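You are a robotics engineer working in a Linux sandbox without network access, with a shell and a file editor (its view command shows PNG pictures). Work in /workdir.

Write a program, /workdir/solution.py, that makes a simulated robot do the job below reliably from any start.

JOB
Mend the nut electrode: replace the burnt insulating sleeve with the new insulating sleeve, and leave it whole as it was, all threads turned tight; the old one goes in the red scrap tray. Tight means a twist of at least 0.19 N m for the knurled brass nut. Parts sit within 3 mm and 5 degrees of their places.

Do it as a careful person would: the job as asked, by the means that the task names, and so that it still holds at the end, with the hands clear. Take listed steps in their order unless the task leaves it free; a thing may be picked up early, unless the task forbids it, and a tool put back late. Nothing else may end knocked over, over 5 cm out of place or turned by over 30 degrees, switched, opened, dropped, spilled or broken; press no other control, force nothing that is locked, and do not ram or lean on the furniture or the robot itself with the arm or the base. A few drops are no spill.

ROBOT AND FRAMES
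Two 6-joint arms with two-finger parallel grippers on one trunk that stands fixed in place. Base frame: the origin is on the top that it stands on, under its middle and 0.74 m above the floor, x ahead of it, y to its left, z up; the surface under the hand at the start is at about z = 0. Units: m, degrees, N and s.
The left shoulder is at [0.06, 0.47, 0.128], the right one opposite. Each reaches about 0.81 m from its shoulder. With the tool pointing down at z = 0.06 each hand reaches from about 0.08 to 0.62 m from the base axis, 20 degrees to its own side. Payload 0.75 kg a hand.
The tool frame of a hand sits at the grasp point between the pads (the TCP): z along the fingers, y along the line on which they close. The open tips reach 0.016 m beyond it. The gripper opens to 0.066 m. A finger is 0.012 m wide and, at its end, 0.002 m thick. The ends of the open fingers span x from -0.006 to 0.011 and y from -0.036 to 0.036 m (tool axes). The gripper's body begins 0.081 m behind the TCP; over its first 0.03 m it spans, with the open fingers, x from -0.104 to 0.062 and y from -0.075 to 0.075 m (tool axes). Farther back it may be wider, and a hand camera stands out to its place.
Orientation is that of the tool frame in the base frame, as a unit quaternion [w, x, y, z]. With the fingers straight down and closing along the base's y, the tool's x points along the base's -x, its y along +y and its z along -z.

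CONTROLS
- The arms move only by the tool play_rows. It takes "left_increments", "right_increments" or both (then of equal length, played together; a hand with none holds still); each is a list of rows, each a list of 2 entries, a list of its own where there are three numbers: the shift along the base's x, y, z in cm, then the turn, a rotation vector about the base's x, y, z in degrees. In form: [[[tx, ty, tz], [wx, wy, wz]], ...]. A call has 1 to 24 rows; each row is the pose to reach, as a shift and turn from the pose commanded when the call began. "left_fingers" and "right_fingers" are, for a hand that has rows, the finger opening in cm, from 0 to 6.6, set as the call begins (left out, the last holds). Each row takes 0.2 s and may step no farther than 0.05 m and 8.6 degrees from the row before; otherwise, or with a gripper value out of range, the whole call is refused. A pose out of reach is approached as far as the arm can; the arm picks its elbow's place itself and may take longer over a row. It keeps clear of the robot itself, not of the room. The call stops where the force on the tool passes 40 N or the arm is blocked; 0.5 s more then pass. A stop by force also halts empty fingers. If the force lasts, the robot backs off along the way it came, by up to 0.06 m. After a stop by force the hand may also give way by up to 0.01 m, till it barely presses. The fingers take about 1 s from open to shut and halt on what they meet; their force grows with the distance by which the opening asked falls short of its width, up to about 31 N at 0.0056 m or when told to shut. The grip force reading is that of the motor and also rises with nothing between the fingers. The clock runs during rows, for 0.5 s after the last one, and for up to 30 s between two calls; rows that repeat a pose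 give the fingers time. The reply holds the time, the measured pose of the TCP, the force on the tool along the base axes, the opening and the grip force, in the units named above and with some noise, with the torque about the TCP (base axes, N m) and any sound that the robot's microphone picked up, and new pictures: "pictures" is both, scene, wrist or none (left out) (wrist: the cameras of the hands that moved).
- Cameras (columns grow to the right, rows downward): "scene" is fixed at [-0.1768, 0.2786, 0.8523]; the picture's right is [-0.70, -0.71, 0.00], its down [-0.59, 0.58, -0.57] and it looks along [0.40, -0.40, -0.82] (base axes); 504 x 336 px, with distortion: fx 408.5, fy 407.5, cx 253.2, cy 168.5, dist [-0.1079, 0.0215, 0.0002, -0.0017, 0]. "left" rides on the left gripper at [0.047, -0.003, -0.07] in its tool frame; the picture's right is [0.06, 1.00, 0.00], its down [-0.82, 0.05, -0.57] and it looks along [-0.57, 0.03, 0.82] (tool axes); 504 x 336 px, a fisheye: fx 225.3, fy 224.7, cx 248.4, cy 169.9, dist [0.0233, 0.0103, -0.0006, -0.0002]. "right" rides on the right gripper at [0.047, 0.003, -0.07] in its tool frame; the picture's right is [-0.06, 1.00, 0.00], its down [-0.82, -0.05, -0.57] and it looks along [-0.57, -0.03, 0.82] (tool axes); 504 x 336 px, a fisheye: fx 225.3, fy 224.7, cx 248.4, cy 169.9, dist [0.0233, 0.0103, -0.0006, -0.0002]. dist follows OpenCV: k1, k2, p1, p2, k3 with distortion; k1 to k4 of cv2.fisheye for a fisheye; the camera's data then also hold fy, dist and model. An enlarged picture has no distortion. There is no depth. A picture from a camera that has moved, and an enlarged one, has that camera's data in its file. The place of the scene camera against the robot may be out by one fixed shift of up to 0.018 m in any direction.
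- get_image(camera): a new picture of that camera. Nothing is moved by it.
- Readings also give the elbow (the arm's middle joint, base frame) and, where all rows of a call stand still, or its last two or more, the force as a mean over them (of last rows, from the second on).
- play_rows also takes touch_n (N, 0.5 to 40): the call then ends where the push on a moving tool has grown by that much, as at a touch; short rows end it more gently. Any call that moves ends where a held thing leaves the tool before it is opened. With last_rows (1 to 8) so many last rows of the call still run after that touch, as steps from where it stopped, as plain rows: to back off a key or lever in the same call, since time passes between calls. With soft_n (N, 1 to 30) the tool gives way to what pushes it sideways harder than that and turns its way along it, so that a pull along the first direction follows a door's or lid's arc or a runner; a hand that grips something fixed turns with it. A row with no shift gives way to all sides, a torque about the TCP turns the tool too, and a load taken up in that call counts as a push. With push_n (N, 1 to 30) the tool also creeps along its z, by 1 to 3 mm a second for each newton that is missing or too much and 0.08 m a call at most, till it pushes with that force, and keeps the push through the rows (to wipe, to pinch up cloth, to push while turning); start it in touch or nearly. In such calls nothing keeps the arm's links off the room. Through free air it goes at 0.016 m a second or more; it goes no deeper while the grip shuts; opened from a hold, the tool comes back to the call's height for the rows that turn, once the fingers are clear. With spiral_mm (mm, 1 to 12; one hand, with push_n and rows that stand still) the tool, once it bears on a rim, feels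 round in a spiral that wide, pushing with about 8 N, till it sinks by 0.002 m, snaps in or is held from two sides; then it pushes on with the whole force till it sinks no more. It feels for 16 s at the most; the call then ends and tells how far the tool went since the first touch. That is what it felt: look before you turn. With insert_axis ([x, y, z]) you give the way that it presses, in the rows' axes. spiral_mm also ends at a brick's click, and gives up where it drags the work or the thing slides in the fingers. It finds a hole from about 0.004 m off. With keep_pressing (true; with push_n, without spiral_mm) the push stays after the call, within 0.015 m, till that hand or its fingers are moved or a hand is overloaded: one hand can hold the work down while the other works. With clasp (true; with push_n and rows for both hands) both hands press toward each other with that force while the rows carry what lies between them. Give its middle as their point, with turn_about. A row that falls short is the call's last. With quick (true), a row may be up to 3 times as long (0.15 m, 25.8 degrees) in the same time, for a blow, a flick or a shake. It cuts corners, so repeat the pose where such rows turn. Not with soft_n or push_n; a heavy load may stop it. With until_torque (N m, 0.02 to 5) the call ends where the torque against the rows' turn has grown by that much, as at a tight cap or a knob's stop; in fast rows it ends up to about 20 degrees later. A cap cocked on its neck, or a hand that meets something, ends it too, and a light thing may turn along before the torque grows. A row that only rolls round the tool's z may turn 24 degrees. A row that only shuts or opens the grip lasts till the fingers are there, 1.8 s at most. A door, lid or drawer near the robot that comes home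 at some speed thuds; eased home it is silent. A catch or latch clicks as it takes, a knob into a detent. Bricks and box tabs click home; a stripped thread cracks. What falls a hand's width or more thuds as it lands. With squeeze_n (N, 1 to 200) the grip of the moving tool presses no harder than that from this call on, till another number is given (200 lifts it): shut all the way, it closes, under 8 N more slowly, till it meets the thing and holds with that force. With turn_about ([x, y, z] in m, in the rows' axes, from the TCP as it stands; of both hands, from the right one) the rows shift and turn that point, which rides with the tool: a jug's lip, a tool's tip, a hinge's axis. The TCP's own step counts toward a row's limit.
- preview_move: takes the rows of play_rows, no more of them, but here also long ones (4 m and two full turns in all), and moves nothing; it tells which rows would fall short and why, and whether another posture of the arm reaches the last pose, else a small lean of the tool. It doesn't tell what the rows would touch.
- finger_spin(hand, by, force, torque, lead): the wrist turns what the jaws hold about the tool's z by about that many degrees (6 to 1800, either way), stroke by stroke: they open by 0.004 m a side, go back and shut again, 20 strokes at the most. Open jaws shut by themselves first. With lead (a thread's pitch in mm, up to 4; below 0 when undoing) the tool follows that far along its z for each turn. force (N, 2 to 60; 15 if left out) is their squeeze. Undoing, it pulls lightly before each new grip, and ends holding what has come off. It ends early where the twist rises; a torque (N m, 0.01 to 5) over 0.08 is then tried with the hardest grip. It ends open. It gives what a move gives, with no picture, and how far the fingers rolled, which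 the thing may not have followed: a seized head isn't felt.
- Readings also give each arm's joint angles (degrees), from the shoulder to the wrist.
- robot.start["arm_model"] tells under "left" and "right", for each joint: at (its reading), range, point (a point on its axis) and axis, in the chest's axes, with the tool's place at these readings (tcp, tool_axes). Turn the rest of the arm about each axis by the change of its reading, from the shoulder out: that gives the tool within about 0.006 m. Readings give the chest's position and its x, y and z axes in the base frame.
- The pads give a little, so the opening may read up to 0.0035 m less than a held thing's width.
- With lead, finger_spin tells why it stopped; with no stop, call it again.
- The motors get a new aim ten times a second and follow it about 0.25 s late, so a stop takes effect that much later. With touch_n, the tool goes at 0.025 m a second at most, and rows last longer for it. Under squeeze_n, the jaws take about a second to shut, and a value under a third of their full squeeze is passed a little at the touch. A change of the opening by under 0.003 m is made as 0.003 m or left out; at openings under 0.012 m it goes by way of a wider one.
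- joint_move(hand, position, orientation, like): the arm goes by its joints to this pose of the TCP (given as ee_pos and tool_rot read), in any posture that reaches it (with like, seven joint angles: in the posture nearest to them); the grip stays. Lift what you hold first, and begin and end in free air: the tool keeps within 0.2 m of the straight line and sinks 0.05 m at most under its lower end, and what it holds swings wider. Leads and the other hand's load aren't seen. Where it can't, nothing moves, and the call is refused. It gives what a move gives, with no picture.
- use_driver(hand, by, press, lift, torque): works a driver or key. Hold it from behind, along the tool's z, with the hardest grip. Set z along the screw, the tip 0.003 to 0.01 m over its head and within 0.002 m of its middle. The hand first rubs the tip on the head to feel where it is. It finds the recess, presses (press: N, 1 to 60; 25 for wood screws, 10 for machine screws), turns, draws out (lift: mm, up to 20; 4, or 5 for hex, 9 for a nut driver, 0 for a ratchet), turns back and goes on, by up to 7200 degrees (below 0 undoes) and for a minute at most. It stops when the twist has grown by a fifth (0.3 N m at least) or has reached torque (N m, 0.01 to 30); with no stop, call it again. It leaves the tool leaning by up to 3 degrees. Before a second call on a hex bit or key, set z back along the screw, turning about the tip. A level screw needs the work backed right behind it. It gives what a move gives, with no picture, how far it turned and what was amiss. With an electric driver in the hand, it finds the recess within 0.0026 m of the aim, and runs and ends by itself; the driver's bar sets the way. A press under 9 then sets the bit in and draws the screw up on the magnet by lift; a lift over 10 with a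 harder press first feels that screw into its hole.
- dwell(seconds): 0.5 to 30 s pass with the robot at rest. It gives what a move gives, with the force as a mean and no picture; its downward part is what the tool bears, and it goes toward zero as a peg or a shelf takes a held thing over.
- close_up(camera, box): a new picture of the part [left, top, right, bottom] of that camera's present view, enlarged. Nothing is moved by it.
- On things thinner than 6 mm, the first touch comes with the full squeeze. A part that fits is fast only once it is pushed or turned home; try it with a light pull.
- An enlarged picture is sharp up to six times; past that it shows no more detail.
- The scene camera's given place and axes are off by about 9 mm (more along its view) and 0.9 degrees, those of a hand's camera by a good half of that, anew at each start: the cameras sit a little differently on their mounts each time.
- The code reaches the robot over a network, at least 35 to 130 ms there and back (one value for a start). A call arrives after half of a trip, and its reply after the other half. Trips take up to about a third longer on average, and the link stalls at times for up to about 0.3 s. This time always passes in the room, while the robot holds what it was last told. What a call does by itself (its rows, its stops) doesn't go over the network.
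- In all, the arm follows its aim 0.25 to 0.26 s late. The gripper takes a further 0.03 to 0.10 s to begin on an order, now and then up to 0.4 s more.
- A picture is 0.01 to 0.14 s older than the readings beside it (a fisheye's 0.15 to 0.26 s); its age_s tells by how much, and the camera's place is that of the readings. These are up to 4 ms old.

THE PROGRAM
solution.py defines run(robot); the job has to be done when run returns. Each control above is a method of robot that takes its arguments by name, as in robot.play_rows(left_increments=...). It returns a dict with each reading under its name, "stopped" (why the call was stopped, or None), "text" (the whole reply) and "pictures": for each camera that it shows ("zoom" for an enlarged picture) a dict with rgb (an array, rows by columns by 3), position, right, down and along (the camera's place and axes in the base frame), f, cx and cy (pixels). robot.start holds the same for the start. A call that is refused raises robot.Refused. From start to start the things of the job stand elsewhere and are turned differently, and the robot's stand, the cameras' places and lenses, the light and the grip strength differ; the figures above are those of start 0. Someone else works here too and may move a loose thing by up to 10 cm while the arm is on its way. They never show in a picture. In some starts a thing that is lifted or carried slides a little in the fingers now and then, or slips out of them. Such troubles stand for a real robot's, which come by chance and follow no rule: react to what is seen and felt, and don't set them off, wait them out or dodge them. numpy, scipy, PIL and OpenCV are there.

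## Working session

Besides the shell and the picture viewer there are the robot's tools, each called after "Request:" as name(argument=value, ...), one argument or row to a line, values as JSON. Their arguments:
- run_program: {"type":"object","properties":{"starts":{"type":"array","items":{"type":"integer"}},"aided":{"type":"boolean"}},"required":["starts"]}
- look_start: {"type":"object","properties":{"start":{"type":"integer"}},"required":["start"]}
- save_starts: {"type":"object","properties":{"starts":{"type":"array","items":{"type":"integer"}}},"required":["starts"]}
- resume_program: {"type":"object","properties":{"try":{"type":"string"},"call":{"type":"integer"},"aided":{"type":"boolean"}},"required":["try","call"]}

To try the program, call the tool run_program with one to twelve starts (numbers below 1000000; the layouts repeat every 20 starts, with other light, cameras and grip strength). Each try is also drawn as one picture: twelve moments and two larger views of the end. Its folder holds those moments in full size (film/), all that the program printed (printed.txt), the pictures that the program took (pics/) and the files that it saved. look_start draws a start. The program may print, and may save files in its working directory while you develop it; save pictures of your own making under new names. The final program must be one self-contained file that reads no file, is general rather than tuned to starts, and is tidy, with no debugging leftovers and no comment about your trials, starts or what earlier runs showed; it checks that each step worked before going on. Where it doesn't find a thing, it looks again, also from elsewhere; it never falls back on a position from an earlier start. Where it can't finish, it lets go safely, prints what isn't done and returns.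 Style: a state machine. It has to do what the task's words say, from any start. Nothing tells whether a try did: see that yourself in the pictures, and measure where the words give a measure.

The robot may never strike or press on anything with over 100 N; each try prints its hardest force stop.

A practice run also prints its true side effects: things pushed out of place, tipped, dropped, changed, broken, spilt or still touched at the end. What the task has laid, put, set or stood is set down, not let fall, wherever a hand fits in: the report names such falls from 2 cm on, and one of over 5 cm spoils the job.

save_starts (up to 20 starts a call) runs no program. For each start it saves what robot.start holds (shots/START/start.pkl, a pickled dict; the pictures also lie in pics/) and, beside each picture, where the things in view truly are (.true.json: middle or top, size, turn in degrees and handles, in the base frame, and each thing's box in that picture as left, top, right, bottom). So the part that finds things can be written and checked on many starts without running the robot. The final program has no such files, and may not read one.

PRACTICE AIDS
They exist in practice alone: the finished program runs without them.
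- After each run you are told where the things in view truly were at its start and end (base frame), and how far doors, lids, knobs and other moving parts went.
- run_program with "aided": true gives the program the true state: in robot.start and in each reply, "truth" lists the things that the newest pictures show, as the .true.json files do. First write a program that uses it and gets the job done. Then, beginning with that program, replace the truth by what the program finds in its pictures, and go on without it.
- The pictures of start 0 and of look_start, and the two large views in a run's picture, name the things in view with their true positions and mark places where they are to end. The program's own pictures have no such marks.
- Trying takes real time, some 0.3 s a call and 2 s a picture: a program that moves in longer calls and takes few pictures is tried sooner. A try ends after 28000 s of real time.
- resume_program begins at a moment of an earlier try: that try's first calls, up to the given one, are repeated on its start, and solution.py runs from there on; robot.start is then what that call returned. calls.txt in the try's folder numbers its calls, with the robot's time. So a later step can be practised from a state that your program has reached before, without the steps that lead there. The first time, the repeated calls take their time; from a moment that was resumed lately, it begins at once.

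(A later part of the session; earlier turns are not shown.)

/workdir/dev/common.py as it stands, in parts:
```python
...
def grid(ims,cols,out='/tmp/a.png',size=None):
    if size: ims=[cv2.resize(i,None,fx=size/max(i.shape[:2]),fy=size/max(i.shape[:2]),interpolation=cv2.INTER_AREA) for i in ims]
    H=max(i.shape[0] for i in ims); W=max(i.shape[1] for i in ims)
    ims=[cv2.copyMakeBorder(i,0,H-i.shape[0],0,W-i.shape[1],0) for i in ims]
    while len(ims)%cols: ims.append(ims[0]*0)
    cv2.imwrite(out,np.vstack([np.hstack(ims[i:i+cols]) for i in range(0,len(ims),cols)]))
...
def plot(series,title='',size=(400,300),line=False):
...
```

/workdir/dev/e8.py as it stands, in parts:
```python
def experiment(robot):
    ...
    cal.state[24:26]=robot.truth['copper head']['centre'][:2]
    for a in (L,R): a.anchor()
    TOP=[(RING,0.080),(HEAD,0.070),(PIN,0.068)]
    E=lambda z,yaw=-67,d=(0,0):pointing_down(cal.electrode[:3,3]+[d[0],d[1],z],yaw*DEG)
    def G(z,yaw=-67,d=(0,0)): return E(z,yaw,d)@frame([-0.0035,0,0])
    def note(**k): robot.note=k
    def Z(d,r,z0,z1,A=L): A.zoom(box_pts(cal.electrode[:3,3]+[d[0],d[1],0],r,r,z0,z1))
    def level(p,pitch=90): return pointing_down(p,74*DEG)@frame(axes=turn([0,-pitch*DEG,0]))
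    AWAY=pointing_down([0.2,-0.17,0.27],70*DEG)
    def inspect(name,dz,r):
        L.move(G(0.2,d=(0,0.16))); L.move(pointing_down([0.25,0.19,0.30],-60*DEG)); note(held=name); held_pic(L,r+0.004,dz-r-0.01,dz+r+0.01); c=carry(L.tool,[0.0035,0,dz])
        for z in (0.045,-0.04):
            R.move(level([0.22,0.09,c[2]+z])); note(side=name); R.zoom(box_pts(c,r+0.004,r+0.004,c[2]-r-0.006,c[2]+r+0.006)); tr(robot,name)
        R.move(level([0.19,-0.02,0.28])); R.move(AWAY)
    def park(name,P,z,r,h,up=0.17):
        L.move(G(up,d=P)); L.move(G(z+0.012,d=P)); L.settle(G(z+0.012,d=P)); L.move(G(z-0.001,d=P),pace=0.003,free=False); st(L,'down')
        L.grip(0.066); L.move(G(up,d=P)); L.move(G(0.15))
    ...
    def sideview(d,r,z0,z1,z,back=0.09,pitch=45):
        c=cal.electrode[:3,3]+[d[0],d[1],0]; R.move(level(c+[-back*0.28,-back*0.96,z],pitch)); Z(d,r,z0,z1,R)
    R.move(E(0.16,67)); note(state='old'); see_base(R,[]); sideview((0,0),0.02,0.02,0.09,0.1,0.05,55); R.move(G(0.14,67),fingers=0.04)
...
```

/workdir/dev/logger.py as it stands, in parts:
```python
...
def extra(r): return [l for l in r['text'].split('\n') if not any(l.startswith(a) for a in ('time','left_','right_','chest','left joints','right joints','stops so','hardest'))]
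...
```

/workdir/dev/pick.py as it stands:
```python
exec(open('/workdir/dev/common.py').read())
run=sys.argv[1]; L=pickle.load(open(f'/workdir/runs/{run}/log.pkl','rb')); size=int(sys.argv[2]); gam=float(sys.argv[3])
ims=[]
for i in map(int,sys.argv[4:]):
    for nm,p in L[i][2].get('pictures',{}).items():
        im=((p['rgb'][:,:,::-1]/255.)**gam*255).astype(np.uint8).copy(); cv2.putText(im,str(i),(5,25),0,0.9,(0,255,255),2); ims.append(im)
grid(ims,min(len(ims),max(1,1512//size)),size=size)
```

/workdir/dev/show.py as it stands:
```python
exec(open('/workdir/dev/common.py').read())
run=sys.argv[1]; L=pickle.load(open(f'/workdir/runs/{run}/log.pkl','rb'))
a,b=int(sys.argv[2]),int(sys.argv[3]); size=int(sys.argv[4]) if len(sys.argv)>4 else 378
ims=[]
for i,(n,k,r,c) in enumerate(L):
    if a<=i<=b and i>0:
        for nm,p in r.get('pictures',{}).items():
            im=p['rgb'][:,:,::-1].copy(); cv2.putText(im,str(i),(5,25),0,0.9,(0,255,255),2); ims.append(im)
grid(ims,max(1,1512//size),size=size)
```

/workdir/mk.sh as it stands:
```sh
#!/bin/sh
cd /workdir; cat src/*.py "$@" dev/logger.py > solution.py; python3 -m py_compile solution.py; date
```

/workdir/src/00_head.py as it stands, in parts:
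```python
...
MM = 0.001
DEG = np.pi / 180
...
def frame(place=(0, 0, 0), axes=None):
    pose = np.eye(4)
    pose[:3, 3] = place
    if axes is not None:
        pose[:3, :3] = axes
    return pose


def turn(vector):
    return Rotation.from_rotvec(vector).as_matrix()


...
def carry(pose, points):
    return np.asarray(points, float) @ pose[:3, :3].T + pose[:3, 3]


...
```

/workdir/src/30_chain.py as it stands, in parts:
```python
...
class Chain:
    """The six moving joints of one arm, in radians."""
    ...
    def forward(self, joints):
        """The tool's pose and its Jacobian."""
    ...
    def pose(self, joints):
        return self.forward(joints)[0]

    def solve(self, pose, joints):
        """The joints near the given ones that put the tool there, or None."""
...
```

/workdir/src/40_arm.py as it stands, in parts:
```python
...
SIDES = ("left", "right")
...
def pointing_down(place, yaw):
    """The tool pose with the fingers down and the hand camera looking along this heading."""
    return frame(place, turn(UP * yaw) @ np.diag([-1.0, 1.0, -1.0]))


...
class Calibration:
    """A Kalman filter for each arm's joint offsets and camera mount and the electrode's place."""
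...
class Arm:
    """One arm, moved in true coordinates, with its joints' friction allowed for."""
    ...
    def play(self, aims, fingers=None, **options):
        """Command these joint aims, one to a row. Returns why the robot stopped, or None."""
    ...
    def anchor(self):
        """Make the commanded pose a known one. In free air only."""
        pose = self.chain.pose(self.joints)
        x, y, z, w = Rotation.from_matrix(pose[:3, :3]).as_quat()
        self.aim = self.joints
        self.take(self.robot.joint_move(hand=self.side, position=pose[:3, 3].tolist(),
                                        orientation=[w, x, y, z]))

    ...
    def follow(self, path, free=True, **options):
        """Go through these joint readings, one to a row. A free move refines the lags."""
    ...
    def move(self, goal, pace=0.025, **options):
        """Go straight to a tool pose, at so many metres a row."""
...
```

Request:
run_program(
  starts=[0],
  aided=true,
)

```text
start 0: the program ran to its end; ended at 59 s after 38 calls; force stops 0; side effects: el guard is still touched; picture: runs/011_start0/film.png
truly, at the start (base frame, m): new insulating sleeve middle [0.189, 0.099, 0.019], turned -161.0 degrees; black guide pin middle [0.25, 0.02, 0.096], turned -90.0 degrees; copper head middle [0.25, 0.02, 0.087], turned -90.0 degrees; white spatter ring middle [0.25, 0.02, 0.087], turned -90.0 degrees; knurled brass nut middle [0.25, 0.02, 0.07], turned -90.0 degrees; scrap top [0.162, -0.273, 0.004], turned -72.0 degrees; leaflet middle [0.476, 0.051, 0.133], turned -93.0 degrees; pin holder middle [0.27, 0.16, 0.011], turned -90.0 degrees; red scrap tray middle [0.162, -0.273, 0.015], turned -72.0 degrees
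truly, at the end (base frame, m): new insulating sleeve middle [0.189, 0.099, 0.019], turned -161.0 degrees; black guide pin middle [0.25, 0.02, 0.096], turned -90.0 degrees; copper head middle [0.25, 0.02, 0.087], turned -90.0 degrees; white spatter ring middle [0.246, 0.195, 0.286], turned -83.0 degrees; knurled brass nut middle [0.25, 0.02, 0.07], turned -90.0 degrees; scrap top [0.162, -0.273, 0.004], turned -72.0 degrees; pin holder middle [0.27, 0.16, 0.011], turned -90.0 degrees; leaflet middle [0.476, 0.051, 0.133], turned -93.0 degrees; red scrap tray middle [0.162, -0.273, 0.015], turned -72.0 degrees
fingers 1.0 [ 0.35  0.25  1.05 -0.57  0.4   0.2 ]
base 0.99 [-0.68 -3.97  3.63  0.14  2.25 -3.64]
base 0.97 [-0.15  0.62  0.06 -0.28 -0.24 -0.1 ]
base 0.97 [ 0.41  0.46  0.38 -0.13  0.25  0.18]
fingers 0.9950738916256158 [ 1.56 -0.94 -2.52 -0.22 -0.27  0.58]
base 1.0 [ 5.79  9.27  7.92 -2.72  0.21  2.97]
base 0.96 [1.12 0.63 1.04 0.35 0.63 0.44]
base 0.95 [-0.83  0.48 -0.1  -0.15  0.19  0.31]
    settle [-2.52 -0.78  0.19  0.28 -0.33  1.32]
    settle [ 1.19 -0.44  2.28 -0.24 -0.2  -0.19]
    settle [ 1.29 -0.78  2.4  -0.37 -0.17 -0.17]
    settle [-0.66 -0.61  2.28 -0.28  0.32 -0.28]
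    settle [ 0.24 -0.21  2.38 -0.3   0.34 -0.32]
    settle [ 1.5  -1.48 -0.77 -0.19  0.16 -0.07]
    settle [ 1.53 -1.45  2.82 -0.45 -0.01 -0.04]
    settle [-0.32  0.69  0.15 -0.15  0.4   0.1 ]
    settle [-1.03  0.59  0.05 -0.12  0.42  0.11]
    settle [-0.99  0.12  0.56 -0.41  0.31  0.19]
ring open 0.0504 30.9 tool [ 2.48 -3.97 99.36] lag [-0.27 -0.65 -0.69  0.09 -0.04 -0.27] tq 0.02 [-1.5, 2.6, 0.3] []
  T white spatter ring ([0.246, 0.195, 0.286], [0.052, 0.052, 0.013], -83.0, 1, [0.279, 0.293])
  T white spatter ring ([0.246, 0.195, 0.286], [0.052, 0.052, 0.013], -83.0, 1, [0.279, 0.293])
Traceback (most recent call last):
  File "solution.py", line 737, in run
    try: experiment(robot)
         ~~~~~~~~~~^^^^^^^
  File "solution.py", line 675, in experiment
    L.move(G(0.16),pace=0.006,free=False); inspect('white spatter ring',0.013,0.026)
                                           ~~~~~~~^^^^^^^^^^^^^^^^^^^^^^^^^^^^^^^^^^
  File "solution.py", line 662, in inspect
    R.move(level([0.19,-0.02,0.28])); R.move(AWAY)
                                      ~~~~~~^^^^^^
  File "solution.py", line 579, in move
    raise Trouble(f"the {self.side} hand can't reach {goal[:3, 3].round(3)}")
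<run_path>.Trouble: the right hand can't reach [ 0.2  -0.17  0.27]
real time 49
```

```bash
cd /workdir; grep -v settle runs/011_start0/printed.txt | cut -c1-170 | head -30; python3 dev/show.py 011_start0 20 270 302
```

```text
fingers 1.0 [ 0.35  0.25  1.05 -0.57  0.4   0.2 ]
base 0.99 [-0.68 -3.97  3.63  0.14  2.25 -3.64]
base 0.97 [-0.15  0.62  0.06 -0.28 -0.24 -0.1 ]
base 0.97 [ 0.41  0.46  0.38 -0.13  0.25  0.18]
fingers 0.9950738916256158 [ 1.56 -0.94 -2.52 -0.22 -0.27  0.58]
base 1.0 [ 5.79  9.27  7.92 -2.72  0.21  2.97]
base 0.96 [1.12 0.63 1.04 0.35 0.63 0.44]
base 0.95 [-0.83  0.48 -0.1  -0.15  0.19  0.31]
ring open 0.0504 30.9 tool [ 2.48 -3.97 99.36] lag [-0.27 -0.65 -0.69  0.09 -0.04 -0.27] tq 0.02 [-1.5, 2.6, 0.3] []
  T white spatter ring ([0.246, 0.195, 0.286], [0.052, 0.052, 0.013], -83.0, 1, [0.279, 0.293])
  T white spatter ring ([0.246, 0.195, 0.286], [0.052, 0.052, 0.013], -83.0, 1, [0.279, 0.293])
Traceback (most recent call last):
  File "solution.py", line 737, in run
    try: experiment(robot)
         ~~~~~~~~~~^^^^^^^
  File "solution.py", line 675, in experiment
    L.move(G(0.16),pace=0.006,free=False); inspect('white spatter ring',0.013,0.026)
                                           ~~~~~~~^^^^^^^^^^^^^^^^^^^^^^^^^^^^^^^^^^
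  File "solution.py", line 662, in inspect
    R.move(level([0.19,-0.02,0.28])); R.move(AWAY)
                                      ~~~~~~^^^^^^
  File "solution.py", line 579, in move
    raise Trouble(f"the {self.side} hand can't reach {goal[:3, 3].round(3)}")
<run_path>.Trouble: the right hand can't reach [ 0.2  -0.17  0.27]
real time 49
```

View /tmp/a.png

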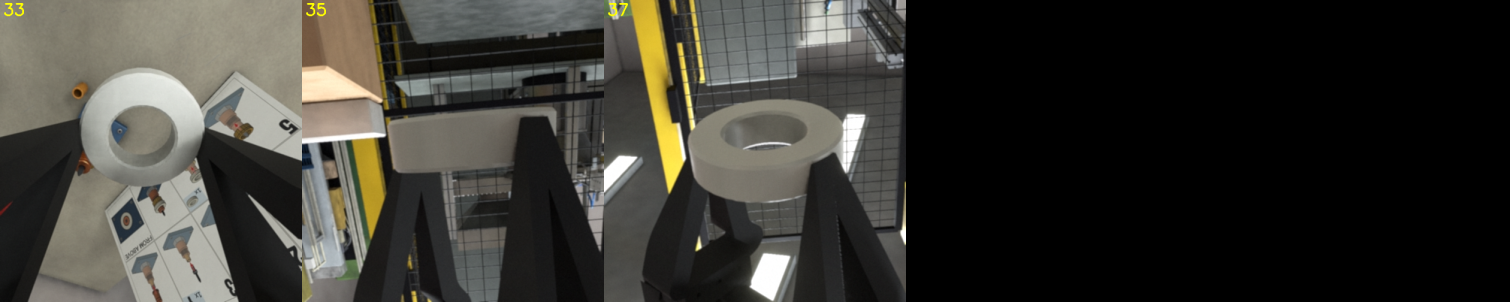

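```bash
cd /workdir; python3 - <<'EOF'
s=open('dev/e8.py').read()
s=s.replace('''    def level(p,pitch=90): return pointing_down(p,74*DEG)@frame(axes=turn([0,-pitch*DEG,0]))
''','''    def level(p,pitch=90): return pointing_down(p,np.arctan2(p[1]+0.47,p[0]-0.06))@frame(axes=turn([0,-pitch*DEG,0]))
    def JM(pose):
        a=R.joints; n=20; az=np.arctan2(pose[1,3]+0.47,pose[0,3]-0.06); seed=a.copy(); seed[3]=0; seed[5]=0
        b=R.chain.solve(pose,seed)
        if abs(b[3])>90*DEG: b[3]-=np.sign(b[3])*np.pi; b[4]=-b[4]; b[5]-=np.sign(b[5])*np.pi
        n=int(np.abs(b-a).max()/(3.5*DEG))+2; print('JM',b/DEG); R.follow([a+(b-a)*(i+1)/n for i in range(n)]); print(extra(R.reply),R.joints/DEG)
''')
s=s.replace("R.move(level([0.22,0.09,c[2]+z]))","JM(level([0.22,0.09,c[2]+z]))").replace("R.move(level([0.19,-0.02,0.28])); R.move(AWAY)","JM(level([0.19,-0.02,0.28])); JM(AWAY)")
s=s.replace("R.move(level(c+[-back*0.28,-back*0.96,z],pitch))","JM(level(c+[-back*0.28,-back*0.96,z],pitch))")
s=s.replace("pointing_down([0.2,-0.17,0.27],70*DEG)","pointing_down([0.2,-0.15,0.27],66*DEG)")
open('dev/e8.py','w').write(s)
EOF
./mk.sh dev/h1.py dev/e8.py
```

```text
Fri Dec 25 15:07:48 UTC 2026
```

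Request:
run_program(
  starts=[0],
  aided=true,
)

```text
start 0: the program ran to its end; ended at 388 s after 199 calls; force stops 0; side effects: none; picture: runs/012_start0/film.png
truly, at the start (base frame, m): new insulating sleeve middle [0.189, 0.099, 0.019], turned -161.0 degrees; black guide pin middle [0.25, 0.02, 0.096], turned -90.0 degrees; copper head middle [0.25, 0.02, 0.087], turned -90.0 degrees; white spatter ring middle [0.25, 0.02, 0.087], turned -90.0 degrees; knurled brass nut middle [0.25, 0.02, 0.07], turned -90.0 degrees; scrap top [0.162, -0.273, 0.004], turned -72.0 degrees; leaflet middle [0.476, 0.051, 0.133], turned -93.0 degrees; pin holder middle [0.27, 0.16, 0.011], turned -90.0 degrees; red scrap tray middle [0.162, -0.273, 0.015], turned -72.0 degrees
truly, at the end (base frame, m): new insulating sleeve middle [0.189, 0.099, 0.019], turned -161.0 degrees; black guide pin middle [0.202, 0.219, 0.046], turned -83.0 degrees; copper head middle [0.202, 0.219, 0.035], turned -83.0 degrees; white spatter ring middle [0.14, 0.003, 0.007], turned -90.0 degrees; knurled brass nut middle [0.113, 0.096, 0.01], turned -140.0 degrees; scrap top [0.162, -0.273, 0.004], turned -72.0 degrees; pin holder middle [0.27, 0.16, 0.011], turned -90.0 degrees; leaflet middle [0.476, 0.051, 0.133], turned -93.0 degrees; red scrap tray middle [0.162, -0.273, 0.015], turned -72.0 degrees
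 0.02  0.15]
pin open 0.0 23.9 tool [  1.05  -3.61 115.57] lag [ 0.31 -0.7   0.02 -0.11 -0.08 -0.27] tq 0.07 [-0.6, 1.0, 1.9] []
JM [ 74.04   7.64 101.19  -0.05 -18.78  -0.  ]
[] [ 74.14   7.46 101.36   0.92 -19.    -1.59]
  T black guide pin ([0.202, 0.219, 0.046], [0.018, 0.018, 0.056], -83.0, 0, [0.018, 0.074])
JM [ 74.04  14.74 109.18  -0.03 -33.87  -0.03]
[] [ 73.98  15.   108.44   0.29 -33.5   -0.1 ]
  T black guide pin ([0.202, 0.219, 0.046], [0.018, 0.018, 0.056], -83.0, 0, [0.018, 0.074])
JM [ 73.87  -9.12 129.95  -0.05 -30.78  -0.01]
[] [ 73.81  -9.09 129.93  -0.49 -30.58  -0.08]
JM [66.36 -1.39 83.68 -0.   97.76  0.3 ]
[] [66.48 -1.38 83.76  0.1  97.58  0.64]
base 0.84 [-0.07 -0.45 -0.1  -0.17 -0.08 -0.01]
JM [ 67.81   6.06 127.2   -0.1   -8.21   0.03]
[] [ 67.65   6.23 127.09   0.33  -8.37  -0.36]
    settle [-0.7   0.41  3.13 -0.06  0.28 -0.11]
    settle [ 1.05  0.54  2.24  0.04 -0.23 -0.17]
    settle [ 0.82 -0.16 -1.17  0.   -0.17 -0.36]
    settle [-1.01 -0.19 -1.98  0.21  0.29 -0.49]
    settle [-1.41 -1.35 -0.09  0.03  0.27 -0.47]
old open 0.0 24.5 tool [ 2.    4.09 90.99] lag [ 0.1  -0.79 -0.    0.08 -0.13  0.1 ] tq 0.03 [0.6, 0.0, 1.1] []
old up open 0.0 24.6 tool [  0.38   5.15 149.28] lag [-0.01 -2.18 -0.38  0.02 -0.24  0.37] tq 0.02 [0.2, 0.4, -2.2] []
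  T burnt insulating sleeve ([0.202, 0.22, 0.019], [0.018, 0.018, 0.038], -85.0, 0, [0.0, 0.038])
[ 62.7  -21.58 128.35  -0.23  74.83  -7.91]
tray open 0.0 24.3 tool [ -82.35 -285.89   49.11] lag [-0.16  1.04  0.46  0.19 -0.2  -0.05] tq 0.04 [0.4, 0.4, 2.5] []
base 0.85 [-0.17  0.12  0.13 -0.21 -0.1  -0.03]
JM [ 67.84   7.48 127.83  -0.08 -10.26   0.01]
[] [ 67.92   7.33 127.51   2.3  -10.29  -2.49]
Traceback (most recent call last):
  File "solution.py", line 742, in run
    try: experiment(robot)
         ~~~~~~~~~~^^^^^^^
  File "solution.py", line 716, in experiment
    R.move(G(0.16,67)); note(look='holder'); sideview((0.02,0.14),0.024,0,0.022,0.12,0.0,20)
                                             ~~~~~~~~^^^^^^^^^^^^^^^^^^^^^^^^^^^^^^^^^^^^^^^
  File "solution.py", line 707, in sideview
    c=cal.electrode[:3,3]+[d[0],d[1],0]; JM(level(c+[-back*0.28,-back*0.96,z],pitch)); Z(d,r,z0,z1,R)
                                         ~~^^^^^^^^^^^^^^^^^^^^^^^^^^^^^^^^^^^^^^^^^^
  File "solution.py", line 660, in JM
    if abs(b[3])>90*DEG: b[3]-=np.sign(b[3])*np.pi; b[4]=-b[4]; b[5]-=np.sign(b[5])*np.pi
           ~^^^
TypeError: 'NoneType' object is not subscriptable
real time 341
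```

```bash
cd /workdir; grep -v settle runs/012_start0/printed.txt | grep -v 'JM\|^\[\]' | cut -c1-170 | sed -n 9,34p; python3 dev/show.py 012_start0 40 270 302
```

```text
ring open 0.0504 30.8 tool [ 2.13 -3.95 97.25] lag [-0.26 -0.65 -0.72  0.04 -0.3   0.14] tq -0.05 [-3.2, 7.2, -0.1] []
  T white spatter ring ([0.247, 0.194, 0.289], [0.052, 0.052, 0.013], -83.0, 0, [0.282, 0.296])
  T white spatter ring ([0.247, 0.194, 0.289], [0.052, 0.052, 0.013], -83.0, 0, [0.283, 0.296])
down open 0.0504 30.7 tool [-109.22  -21.63   17.35] lag [ 0.29 -0.35 -0.44 -0.15  0.04 -0.2 ] tq 0.08 [0.2, 0.0, 1.4] []
base 0.98 [ 0.04 -0.09 -0.35 -0.09 -0.19 -0.11]
rolled open 0.0421 30.2 tool [-0.17  0.16 83.67] lag [ 0.17 -1.58 -0.42  0.23 -0.06  0.28] tq -0.1 [3.6, -5.6, 0.3] []
rolled open 0.043 30.8 tool [-0.2  -0.85 86.26] lag [ 0.1  -0.63 -0.64 -0.06 -0.33  0.49] tq -0.11 [-1.7, 3.7, 1.6] []
rolled open 0.0428 29.7 tool [-0.02 -0.74 86.23] lag [ 0.08 -0.78 -0.4  -0.11  0.03  0.39] tq -0.1 [0.0, -1.7, -0.5] []
rolled open 0.042 30.0 tool [-0.25  0.22 86.14] lag [ 0.15 -0.81 -0.37 -0.23 -0.29  0.27] tq -0.07 [0.0, 1.0, 0.8] []
pull open 0.042 29.9 tool [-0.25  0.12 86.05] lag [-0.33 -2.45 -1.24  0.28  0.45 -0.41] tq 0.02 [-1.0, 1.1, -14.5] []
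rolled open 0.0435 30.8 tool [-0.26  0.18 90.3 ] lag [ 0.03 -1.5  -0.64  0.11 -0.    0.26] tq -0.05 [1.3, -2.2, -0.2] []
pull open 0.0435 30.8 tool [-1.01  1.39 93.16] lag [-0.3  -1.97 -1.46  0.13  0.23 -0.2 ] tq 0.05 [0.1, -0.1, -3.7] []
rolled open 0.0423 30.3 tool [-0.22 -1.21 90.51] lag [-0.03 -0.64 -0.56  0.11 -0.18  0.27] tq -0.06 [0.2, -2.2, 2.8] []
pull open 0.0423 29.8 tool [-1.71  0.71 97.77] lag [-0.4  -1.41 -1.55  0.13  0.35 -0.42] tq 0.05 [0.3, -2.7, -4.1] []
lifted open 0.0423 29.7 tool [ -1.26   0.15 159.44] lag [-0.34 -2.01 -0.91  0.1  -0.22 -0.05] tq 0.03 [-1.5, 2.1, -4.2] []
  T knurled brass nut ([0.251, 0.191, 0.287], [0.044, 0.044, 0.02], -132.0, 0, [0.277, 0.298])
  T knurled brass nut ([0.251, 0.191, 0.288], [0.044, 0.044, 0.02], -132.0, 0, [0.277, 0.298])
down open 0.0423 29.7 tool [-138.7    76.52   24.54] lag [-0.42 -0.38  0.31  0.47 -0.57  0.06] tq -0.1 [-0.2, 0.3, 6.1] []
head open 0.026 30.8 tool [  1.53  -3.72 103.33] lag [-0.24 -0.76 -0.46 -0.15 -0.44 -0.03] tq 0.02 [-1.4, 4.1, 0.1] []
  T copper head ([0.246, 0.194, 0.284], [0.033, 0.033, 0.034], -81.0, 0, [0.266, 0.301])
  T copper head ([0.246, 0.194, 0.284], [0.033, 0.033, 0.034], -81.0, 1, [0.266, 0.301])
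down open 0.0256 30.8 tool [-46.81 192.11  40.64] lag [ 0.18  0.98  0.52 -0.17 -0.23 -0.13] tq 0.12 [-0.6, 1.3, 17.8] []
pin open 0.0 23.9 tool [  1.05  -3.61 115.57] lag [ 0.31 -0.7   0.02 -0.11 -0.08 -0.27] tq 0.07 [-0.6, 1.0, 1.9] []
  T black guide pin ([0.202, 0.219, 0.046], [0.018, 0.018, 0.056], -83.0, 0, [0.018, 0.074])
  T black guide pin ([0.202, 0.219, 0.046], [0.018, 0.018, 0.056], -83.0, 0, [0.018, 0.074])
base 0.84 [-0.07 -0.45 -0.1  -0.17 -0.08 -0.01]
```

View /tmp/a.png

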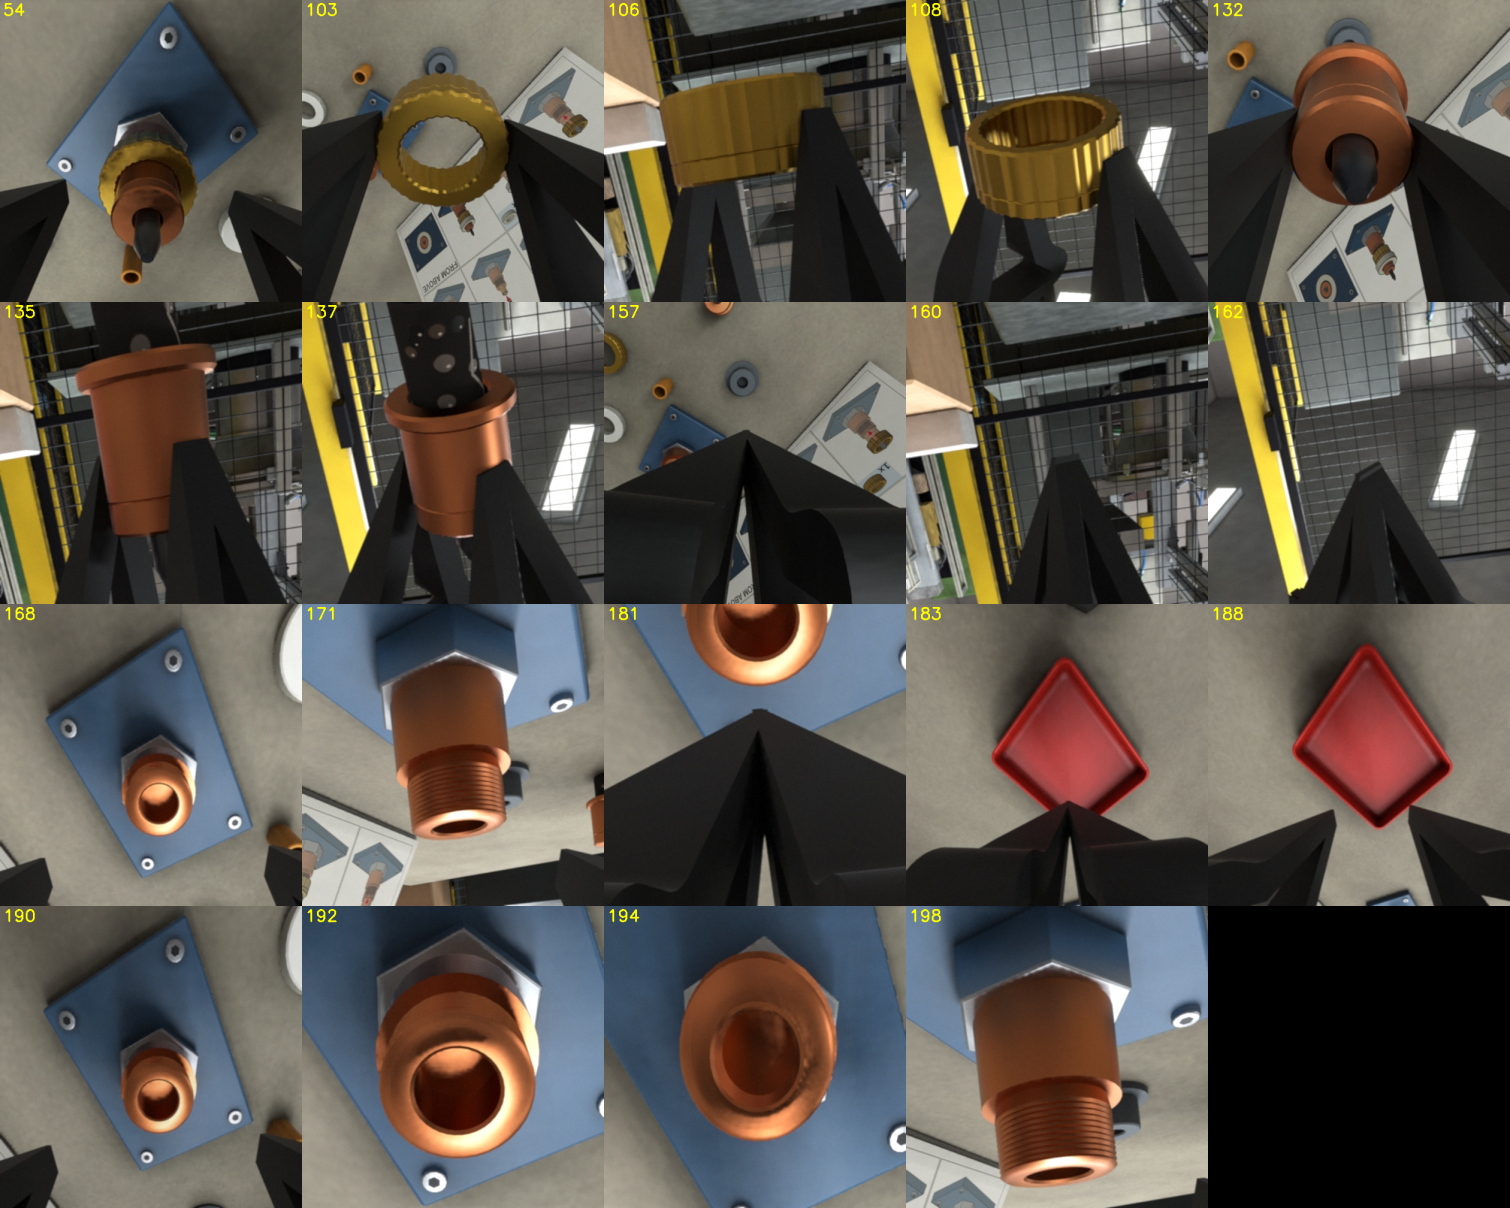

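```bash
cd /workdir; cat > dev/calls.py <<'EOF'
exec(open('/workdir/dev/common.py').read())
np.set_printoptions(precision=1, suppress=True, linewidth=200)
run=sys.argv[1]; L=pickle.load(open(f'/workdir/runs/{run}/log.pkl','rb')); names=sys.argv[4:]
for i in range(int(sys.argv[2]),min(int(sys.argv[3])+1,len(L))):
    n,k,r,c=L[i]; nx=L[min(i+1,len(L)-1)][3]; s='right' if 'right_increments' in k or k.get('camera')=='right' or k.get('hand')=='right' else 'left'
    T=nx[s]['tool']; E=nx['E']; o=f"{i} {n[:5]} {s[0]}"
    if n!='close_up': o+=f" t{r['time']:.0f} n{len(k.get(s+'_increments',[]))} tip{(carry(T,[0.0035,0,0.016])-E[:3,3])*1000} tilt{-T[:2,2]/DEG} o{r[s+'_gripper_width']*1000:.1f} F{np.array(r[s+'_wrist_force'])} tz{r[s+'_torque'][2]} {r['stopped'] or ''} {[l for l in r['text'].split(chr(10)) if 'sound' in l]}"
    else: o+=' '+str(c['note'])
    print(o)
    for t in r.get('truth',[]):
        if any(a in t['name'] for a in names): print('      ',t['name'],t['centre'],t.get('tilt'),t.get('foot_top_z'))
EOF
python3 dev/calls.py 012_start0 119 137 head pin burnt; python3 dev/calls.py 010_start0 111 117 head 'guide pin' burnt; python3 dev/pick.py 012_start0 504 0.55 132 135 137
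```

```text
119 play_ l t230 n3 tip[-139.6   79.9    8.5] tilt[-0.4 -0. ] o66.0 F[-0.2 -0.3  0.2] tz-0.06  []
       black guide pin [0.249, 0.021, 0.096] 0 [0.068, 0.124]
       copper head [0.249, 0.021, 0.087] 0 [0.07, 0.104]
       pin holder [0.27, 0.16, 0.011] 0 [0.0, 0.021]
120 play_ l t232 n7 tip[-140.5   81.   156. ] tilt[0.1 0.1] o66.0 F[ 0.6  0.9 -3.3] tz-0.05  []
       black guide pin [0.249, 0.021, 0.096] 0 [0.068, 0.124]
       copper head [0.249, 0.021, 0.087] 0 [0.07, 0.104]
       pin holder [0.27, 0.16, 0.011] 0 [0.0, 0.021]
121 play_ l t234 n8 tip[ -2.2   1.4 132.7] tilt[-0.2  0.4] o66.0 F[-3.1  7.2 -2.4] tz0.09  []
       black guide pin [0.249, 0.021, 0.096] 0 [0.068, 0.124]
       copper head [0.249, 0.021, 0.087] 0 [0.07, 0.104]
       pin holder [0.27, 0.16, 0.011] 0 [0.0, 0.021]
122 play_ l t236 n7 tip[-0.4 -0.5 88. ] tilt[-0.3  0.3] o66.0 F[ 0.1 -0.3  2.4] tz0.06  []
       black guide pin [0.249, 0.021, 0.096] 0 [0.068, 0.124]
       copper head [0.249, 0.021, 0.087] 0 [0.07, 0.104]
       pin holder [0.27, 0.16, 0.011] 0 [0.0, 0.021]
123 play_ l t238 n2 tip[ 0.9  0.7 86.8] tilt[-0.3 -0.4] o66.0 F[-2.9  6.  -1.3] tz0.02  []
       black guide pin [0.249, 0.021, 0.096] 0 [0.068, 0.124]
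       copper head [0.249, 0.021, 0.087] 0 [0.07, 0.104]
       pin holder [0.27, 0.16, 0.011] 0 [0.0, 0.021]
124 play_ l t239 n2 tip[ 0.9 -1.  87. ] tilt[-0.2  0.1] o66.0 F[-1.6  3.6 -0.2] tz0.07  []
       black guide pin [0.249, 0.021, 0.096] 0 [0.068, 0.124]
       copper head [0.249, 0.021, 0.087] 0 [0.07, 0.104]
       pin holder [0.27, 0.16, 0.011] 0 [0.0, 0.021]
125 play_ l t240 n2 tip[-0.5  1.2 87.6] tilt[ 0.2 -0.6] o66.0 F[-2.7  6.6 -1.9] tz0.07  []
       black guide pin [0.249, 0.021, 0.096] 0 [0.068, 0.124]
       copper head [0.249, 0.021, 0.087] 0 [0.07, 0.104]
       pin holder [0.27, 0.16, 0.011] 0 [0.0, 0.021]
126 play_ l t241 n2 tip[-0.   0.7 87.3] tilt[ 0.3 -0.4] o66.0 F[-2.5  5.4 -1.3] tz0.03  []
       black guide pin [0.249, 0.021, 0.096] 0 [0.068, 0.124]
       copper head [0.249, 0.021, 0.087] 0 [0.07, 0.104]
       pin holder [0.27, 0.16, 0.011] 0 [0.0, 0.021]
127 play_ l t243 n3 tip[-0.1 -0.3 87.4] tilt[ 0.4 -0.2] o26.0 F[-1.5  4.5 -0.8] tz0.02  []
       black guide pin [0.249, 0.021, 0.096] 0 [0.068, 0.124]
       copper head [0.249, 0.021, 0.087] 0 [0.07, 0.104]
       pin holder [0.27, 0.16, 0.011] 0 [0.0, 0.021]
128 play_ l t244 n3 tip[ 0.1 -0.4 87.3] tilt[ 0.3 -0.2] o26.0 F[-1.4  4.1  0.1] tz0.02  []
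       black guide pin [0.249, 0.021, 0.096] 0 [0.068, 0.124]
       copper head [0.25, 0.021, 0.087] 0 [0.07, 0.104]
       pin holder [0.27, 0.16, 0.011] 0 [0.0, 0.021]
129 play_ l t248 n18 tip[ -0.5   1.6 152.8] tilt[0.1 0. ] o26.0 F[-0.2  0.5 -5.1] tz-0.05  []
       black guide pin [0.249, 0.023, 0.157] 3 [0.129, 0.186]
       copper head [0.249, 0.023, 0.153] 0 [0.136, 0.17]
       pin holder [0.27, 0.16, 0.011] 0 [0.0, 0.021]
130 play_ l t251 n8 tip[ -1.4 161.1 180.8] tilt[-0.  -0.1] o26.0 F[ 2.6 -4.7  0.6] tz0.06  []
       black guide pin [0.249, 0.182, 0.185] 3 [0.157, 0.214]
       copper head [0.249, 0.182, 0.181] 0 [0.164, 0.198]
       pin holder [0.27, 0.16, 0.011] 0 [0.0, 0.021]
131 play_ l t252 n6 tip[ -4.6 174.1 282.7] tilt[ 0.1 -0.1] o26.0 F[-2.7  4.  -5.8] tz-0.12  []
       black guide pin [0.245, 0.195, 0.287] 3 [0.259, 0.316]
       copper head [0.245, 0.195, 0.283] 0 [0.265, 0.3]
       pin holder [0.27, 0.16, 0.011] 0 [0.0, 0.021]
132 close l {'held': 'copper head'}
       black guide pin [0.245, 0.195, 0.287] 3 [0.259, 0.316]
       copper head [0.245, 0.195, 0.283] 0 [0.265, 0.3]
       pin holder [0.27, 0.16, 0.011] 0 [0.0, 0.021]
133 play_ r t258 n24 tip[ -9.3  50.2 273.6] tilt[-16.8 -48.6] o66.0 F[0.  0.2 2.1] tz0.0  []
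       black guide pin [0.246, 0.195, 0.288] 3 [0.259, 0.316]
       copper head [0.246, 0.194, 0.283] 0 [0.266, 0.3]
       pin holder [0.27, 0.16, 0.011] 0 [0.0, 0.021]
134 play_ r t261 n11 tip[-25.4  84.8 326.5] tilt[-16.3 -54.9] o66.0 F[-0.9  1.1  2.1] tz0.02  []
       black guide pin [0.246, 0.194, 0.288] 3 [0.259, 0.316]
       copper head [0.246, 0.194, 0.284] 0 [0.266, 0.301]
       pin holder [0.27, 0.16, 0.011] 0 [0.0, 0.021]
135 close r {'side': 'copper head'}
       black guide pin [0.246, 0.194, 0.288] 3 [0.259, 0.316]
       copper head [0.246, 0.194, 0.284] 0 [0.266, 0.301]
       burnt insulating sleeve [0.247, 0.192, 0.26] 7 [0.24, 0.28]
       pin holder [0.27, 0.16, 0.011] 0 [0.0, 0.021]
136 play_ r t263 n7 tip[-28.2  87.2 244.1] tilt[-15.9 -55. ] o66.0 F[0.3 0.1 1.9] tz-0.01  []
       black guide pin [0.246, 0.194, 0.288] 3 [0.26, 0.316]
       copper head [0.246, 0.194, 0.284] 1 [0.266, 0.301]
       burnt insulating sleeve [0.247, 0.192, 0.261] 7 [0.241, 0.281]
       pin holder [0.27, 0.16, 0.011] 0 [0.0, 0.021]
137 close r {'side': 'copper head'}
       black guide pin [0.246, 0.194, 0.288] 3 [0.26, 0.316]
       copper head [0.246, 0.194, 0.284] 1 [0.266, 0.301]
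       burnt insulating sleeve [0.247, 0.192, 0.261] 7 [0.241, 0.281]
       pin holder [0.27, 0.16, 0.011] 0 [0.0, 0.021]
111 close l {'state': 'head'}
       black guide pin [0.25, 0.02, 0.096] 0 [0.068, 0.124]
       copper head [0.25, 0.02, 0.087] 0 [0.07, 0.104]
112 play_ l t166 n6 tip[ 0.6  0.  88.8] tilt[0.1 0.2] o66.0 F[ 0.3 -0.7  1.6] tz0.06  []
       black guide pin [0.25, 0.02, 0.096] 0 [0.068, 0.124]
       copper head [0.25, 0.02, 0.087] 0 [0.07, 0.104]
113 close l {'state': 'head'}
       black guide pin [0.25, 0.02, 0.096] 0 [0.068, 0.124]
       copper head [0.25, 0.02, 0.087] 0 [0.07, 0.104]
114 play_ l t168 n3 tip[-0.   1.7 86.1] tilt[ 0.3 -0.5] o26.1 F[-1.1  3.6  1. ] tz0.02  []
       black guide pin [0.25, 0.02, 0.096] 0 [0.068, 0.124]
       copper head [0.25, 0.021, 0.087] 0 [0.07, 0.104]
115 play_ l t170 n3 tip[-0.   1.7 86.1] tilt[ 0.3 -0.5] o26.1 F[-0.9  3.9  0.7] tz0.03  []
       black guide pin [0.25, 0.02, 0.096] 0 [0.068, 0.124]
       copper head [0.25, 0.021, 0.087] 0 [0.07, 0.104]
116 play_ l t174 n18 tip[  1.2   0.7 153.4] tilt[-0.  -0.1] o26.1 F[ 1.2  0.9 -4.4] tz-0.01  []
       black guide pin [0.25, 0.02, 0.096] 0 [0.068, 0.124]
       copper head [0.251, 0.02, 0.154] 0 [0.137, 0.171]
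117 close l {'held': 'copper head'}
       black guide pin [0.25, 0.02, 0.096] 0 [0.068, 0.124]
       copper head [0.251, 0.02, 0.154] 0 [0.137, 0.171]
       burnt insulating sleeve [0.25, 0.02, 0.069] 0 [0.05, 0.088]
```

View /tmp/a.png

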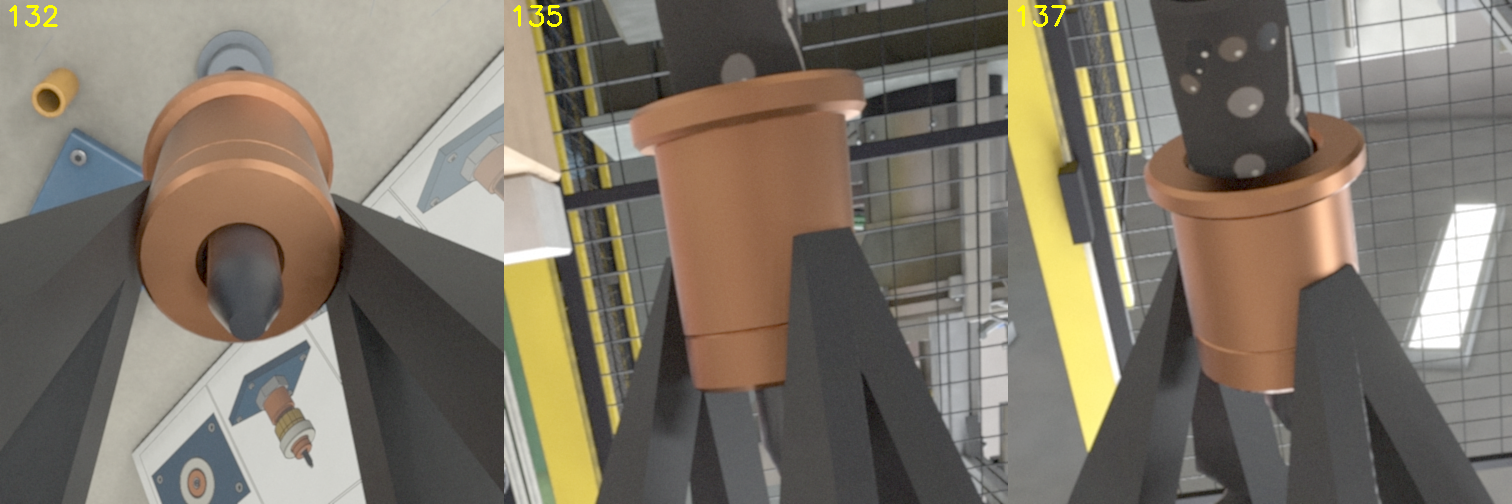

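```bash
cd /workdir; cat > dev/e9.py <<'EOF'
def experiment(robot):
    cal=Calibration(); L,R=[Arm(robot,s,cal) for s in SIDES]; robot.arms={'left':L,'right':R}
    for a in (L,R): a.anchor()
    R.move(pointing_down([0.28,-0.25,0.25],45*DEG))
    P=lambda z:pointing_down([0.2,0.0,z],-73*DEG)
    L.move(P(0.22)); L.move(P(0.16))
    q=L.aim
    for rep in range(2):
        for z in list(range(0,40,2))+list(range(40,0,-2)):
            q=L.chain.solve(P(0.165+z*MM),q); robot.note={'z':z}; L.play([q,q])
    robot.note={}
    L.play([q])
EOF
./mk.sh dev/h1.py dev/e9.py
```

```text
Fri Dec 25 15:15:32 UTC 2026
```

Request:
run_program(
  starts=[0,1],
  aided=true,
)

```text
start 0: the program ran to its end; ended at 97 s after 86 calls; force stops 0; side effects: none; picture: runs/013_start0/film.png
truly, at the start (base frame, m): new insulating sleeve middle [0.189, 0.099, 0.019], turned -161.0 degrees; black guide pin middle [0.25, 0.02, 0.096], turned -90.0 degrees; copper head middle [0.25, 0.02, 0.087], turned -90.0 degrees; white spatter ring middle [0.25, 0.02, 0.087], turned -90.0 degrees; knurled brass nut middle [0.25, 0.02, 0.07], turned -90.0 degrees; scrap top [0.162, -0.273, 0.004], turned -72.0 degrees; leaflet middle [0.476, 0.051, 0.133], turned -93.0 degrees; pin holder middle [0.27, 0.16, 0.011], turned -90.0 degrees; red scrap tray middle [0.162, -0.273, 0.015], turned -72.0 degrees
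truly, at the end (base frame, m): new insulating sleeve middle [0.189, 0.099, 0.019], turned -161.0 degrees; black guide pin middle [0.25, 0.02, 0.096], turned -90.0 degrees; copper head middle [0.25, 0.02, 0.087], turned -90.0 degrees; white spatter ring middle [0.25, 0.02, 0.087], turned -90.0 degrees; knurled brass nut middle [0.25, 0.02, 0.07], turned -90.0 degrees; scrap top [0.162, -0.273, 0.004], turned -72.0 degrees; pin holder middle [0.27, 0.16, 0.011], turned -90.0 degrees; red scrap tray middle [0.162, -0.273, 0.015], turned -72.0 degrees; leaflet middle [0.476, 0.051, 0.133], turned -93.0 degrees
real time 55

start 1: the program ran to its end; ended at 88 s after 86 calls; force stops 0; side effects: none; picture: runs/013_start1/film.png
truly, at the start (base frame, m): new insulating sleeve middle [0.206, 0.153, 0.019], turned 129.0 degrees; black guide pin middle [0.3, -0.03, 0.096], turned -90.0 degrees; copper head middle [0.3, -0.03, 0.087], turned -90.0 degrees; white spatter ring middle [0.3, -0.03, 0.087], turned -90.0 degrees; knurled brass nut middle [0.3, -0.03, 0.07], turned -90.0 degrees; scrap top [0.208, -0.194, 0.004], turned -93.0 degrees; pin holder middle [0.32, 0.11, 0.011], turned -90.0 degrees; red scrap tray middle [0.208, -0.194, 0.015], turned -93.0 degrees; leaflet middle [0.515, 0.068, 0.133], turned -81.0 degrees
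truly, at the end (base frame, m): new insulating sleeve middle [0.206, 0.153, 0.019], turned 129.0 degrees; black guide pin middle [0.3, -0.03, 0.096], turned -90.0 degrees; copper head middle [0.3, -0.03, 0.087], turned -90.0 degrees; white spatter ring middle [0.3, -0.03, 0.087], turned -90.0 degrees; knurled brass nut middle [0.3, -0.03, 0.07], turned -90.0 degrees; scrap top [0.208, -0.194, 0.004], turned -93.0 degrees; pin holder middle [0.32, 0.11, 0.011], turned -90.0 degrees; red scrap tray middle [0.208, -0.194, 0.015], turned -93.0 degrees; leaflet middle [0.515, 0.068, 0.133], turned -81.0 degrees
real time 48
```

```bash
cd /workdir; cat > dev/l3.py <<'EOF'
exec(open('/workdir/dev/common.py').read())
ims=[]
for run in sys.argv[1:]:
    L=pickle.load(open(f'runs/{run}/log.pkl','rb')); C=Chain(L[0][2],'left'); X=[]
    for i in range(1,len(L)-1):
        n,k,r,c=L[i]
        if 'z' not in c['note']: continue
        b=L[i+1][3]['left']; J=C.forward(b['joints'])[1]
        X.append(np.r_[b['aim']/DEG,(b['aim']-b['joints'])/DEG,-J.T@np.r_[r.get('left_mean force',r['left_wrist_force']),r['left_torque']],c['note']['z'],b['tool'][:3,3]*1000])
    X=np.array(X); h=[X[:40],X[40:]]
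    ims+=[plot([(x[:,j],x[:,6+j]) for x in h],f'lag j{j+1}',line=True,size=(378,280)) for j in (1,2,4)]+[plot([(x[:,21],x[:,20]) for x in h],'y vs z',line=True,size=(378,280))]
    ims+=[plot([(x[:,j],x[:,12+j]) for x in h],f'torque j{j+1}',line=True,size=(378,280)) for j in (1,2,4)]+[plot([(x[:,18],x[:,21]-165-x[:,18]) for x in h],'z err',line=True,size=(378,280))]
grid(ims,4)
EOF
python3 dev/l3.py 013_start0 013_start1
```

```text
(no output)
```

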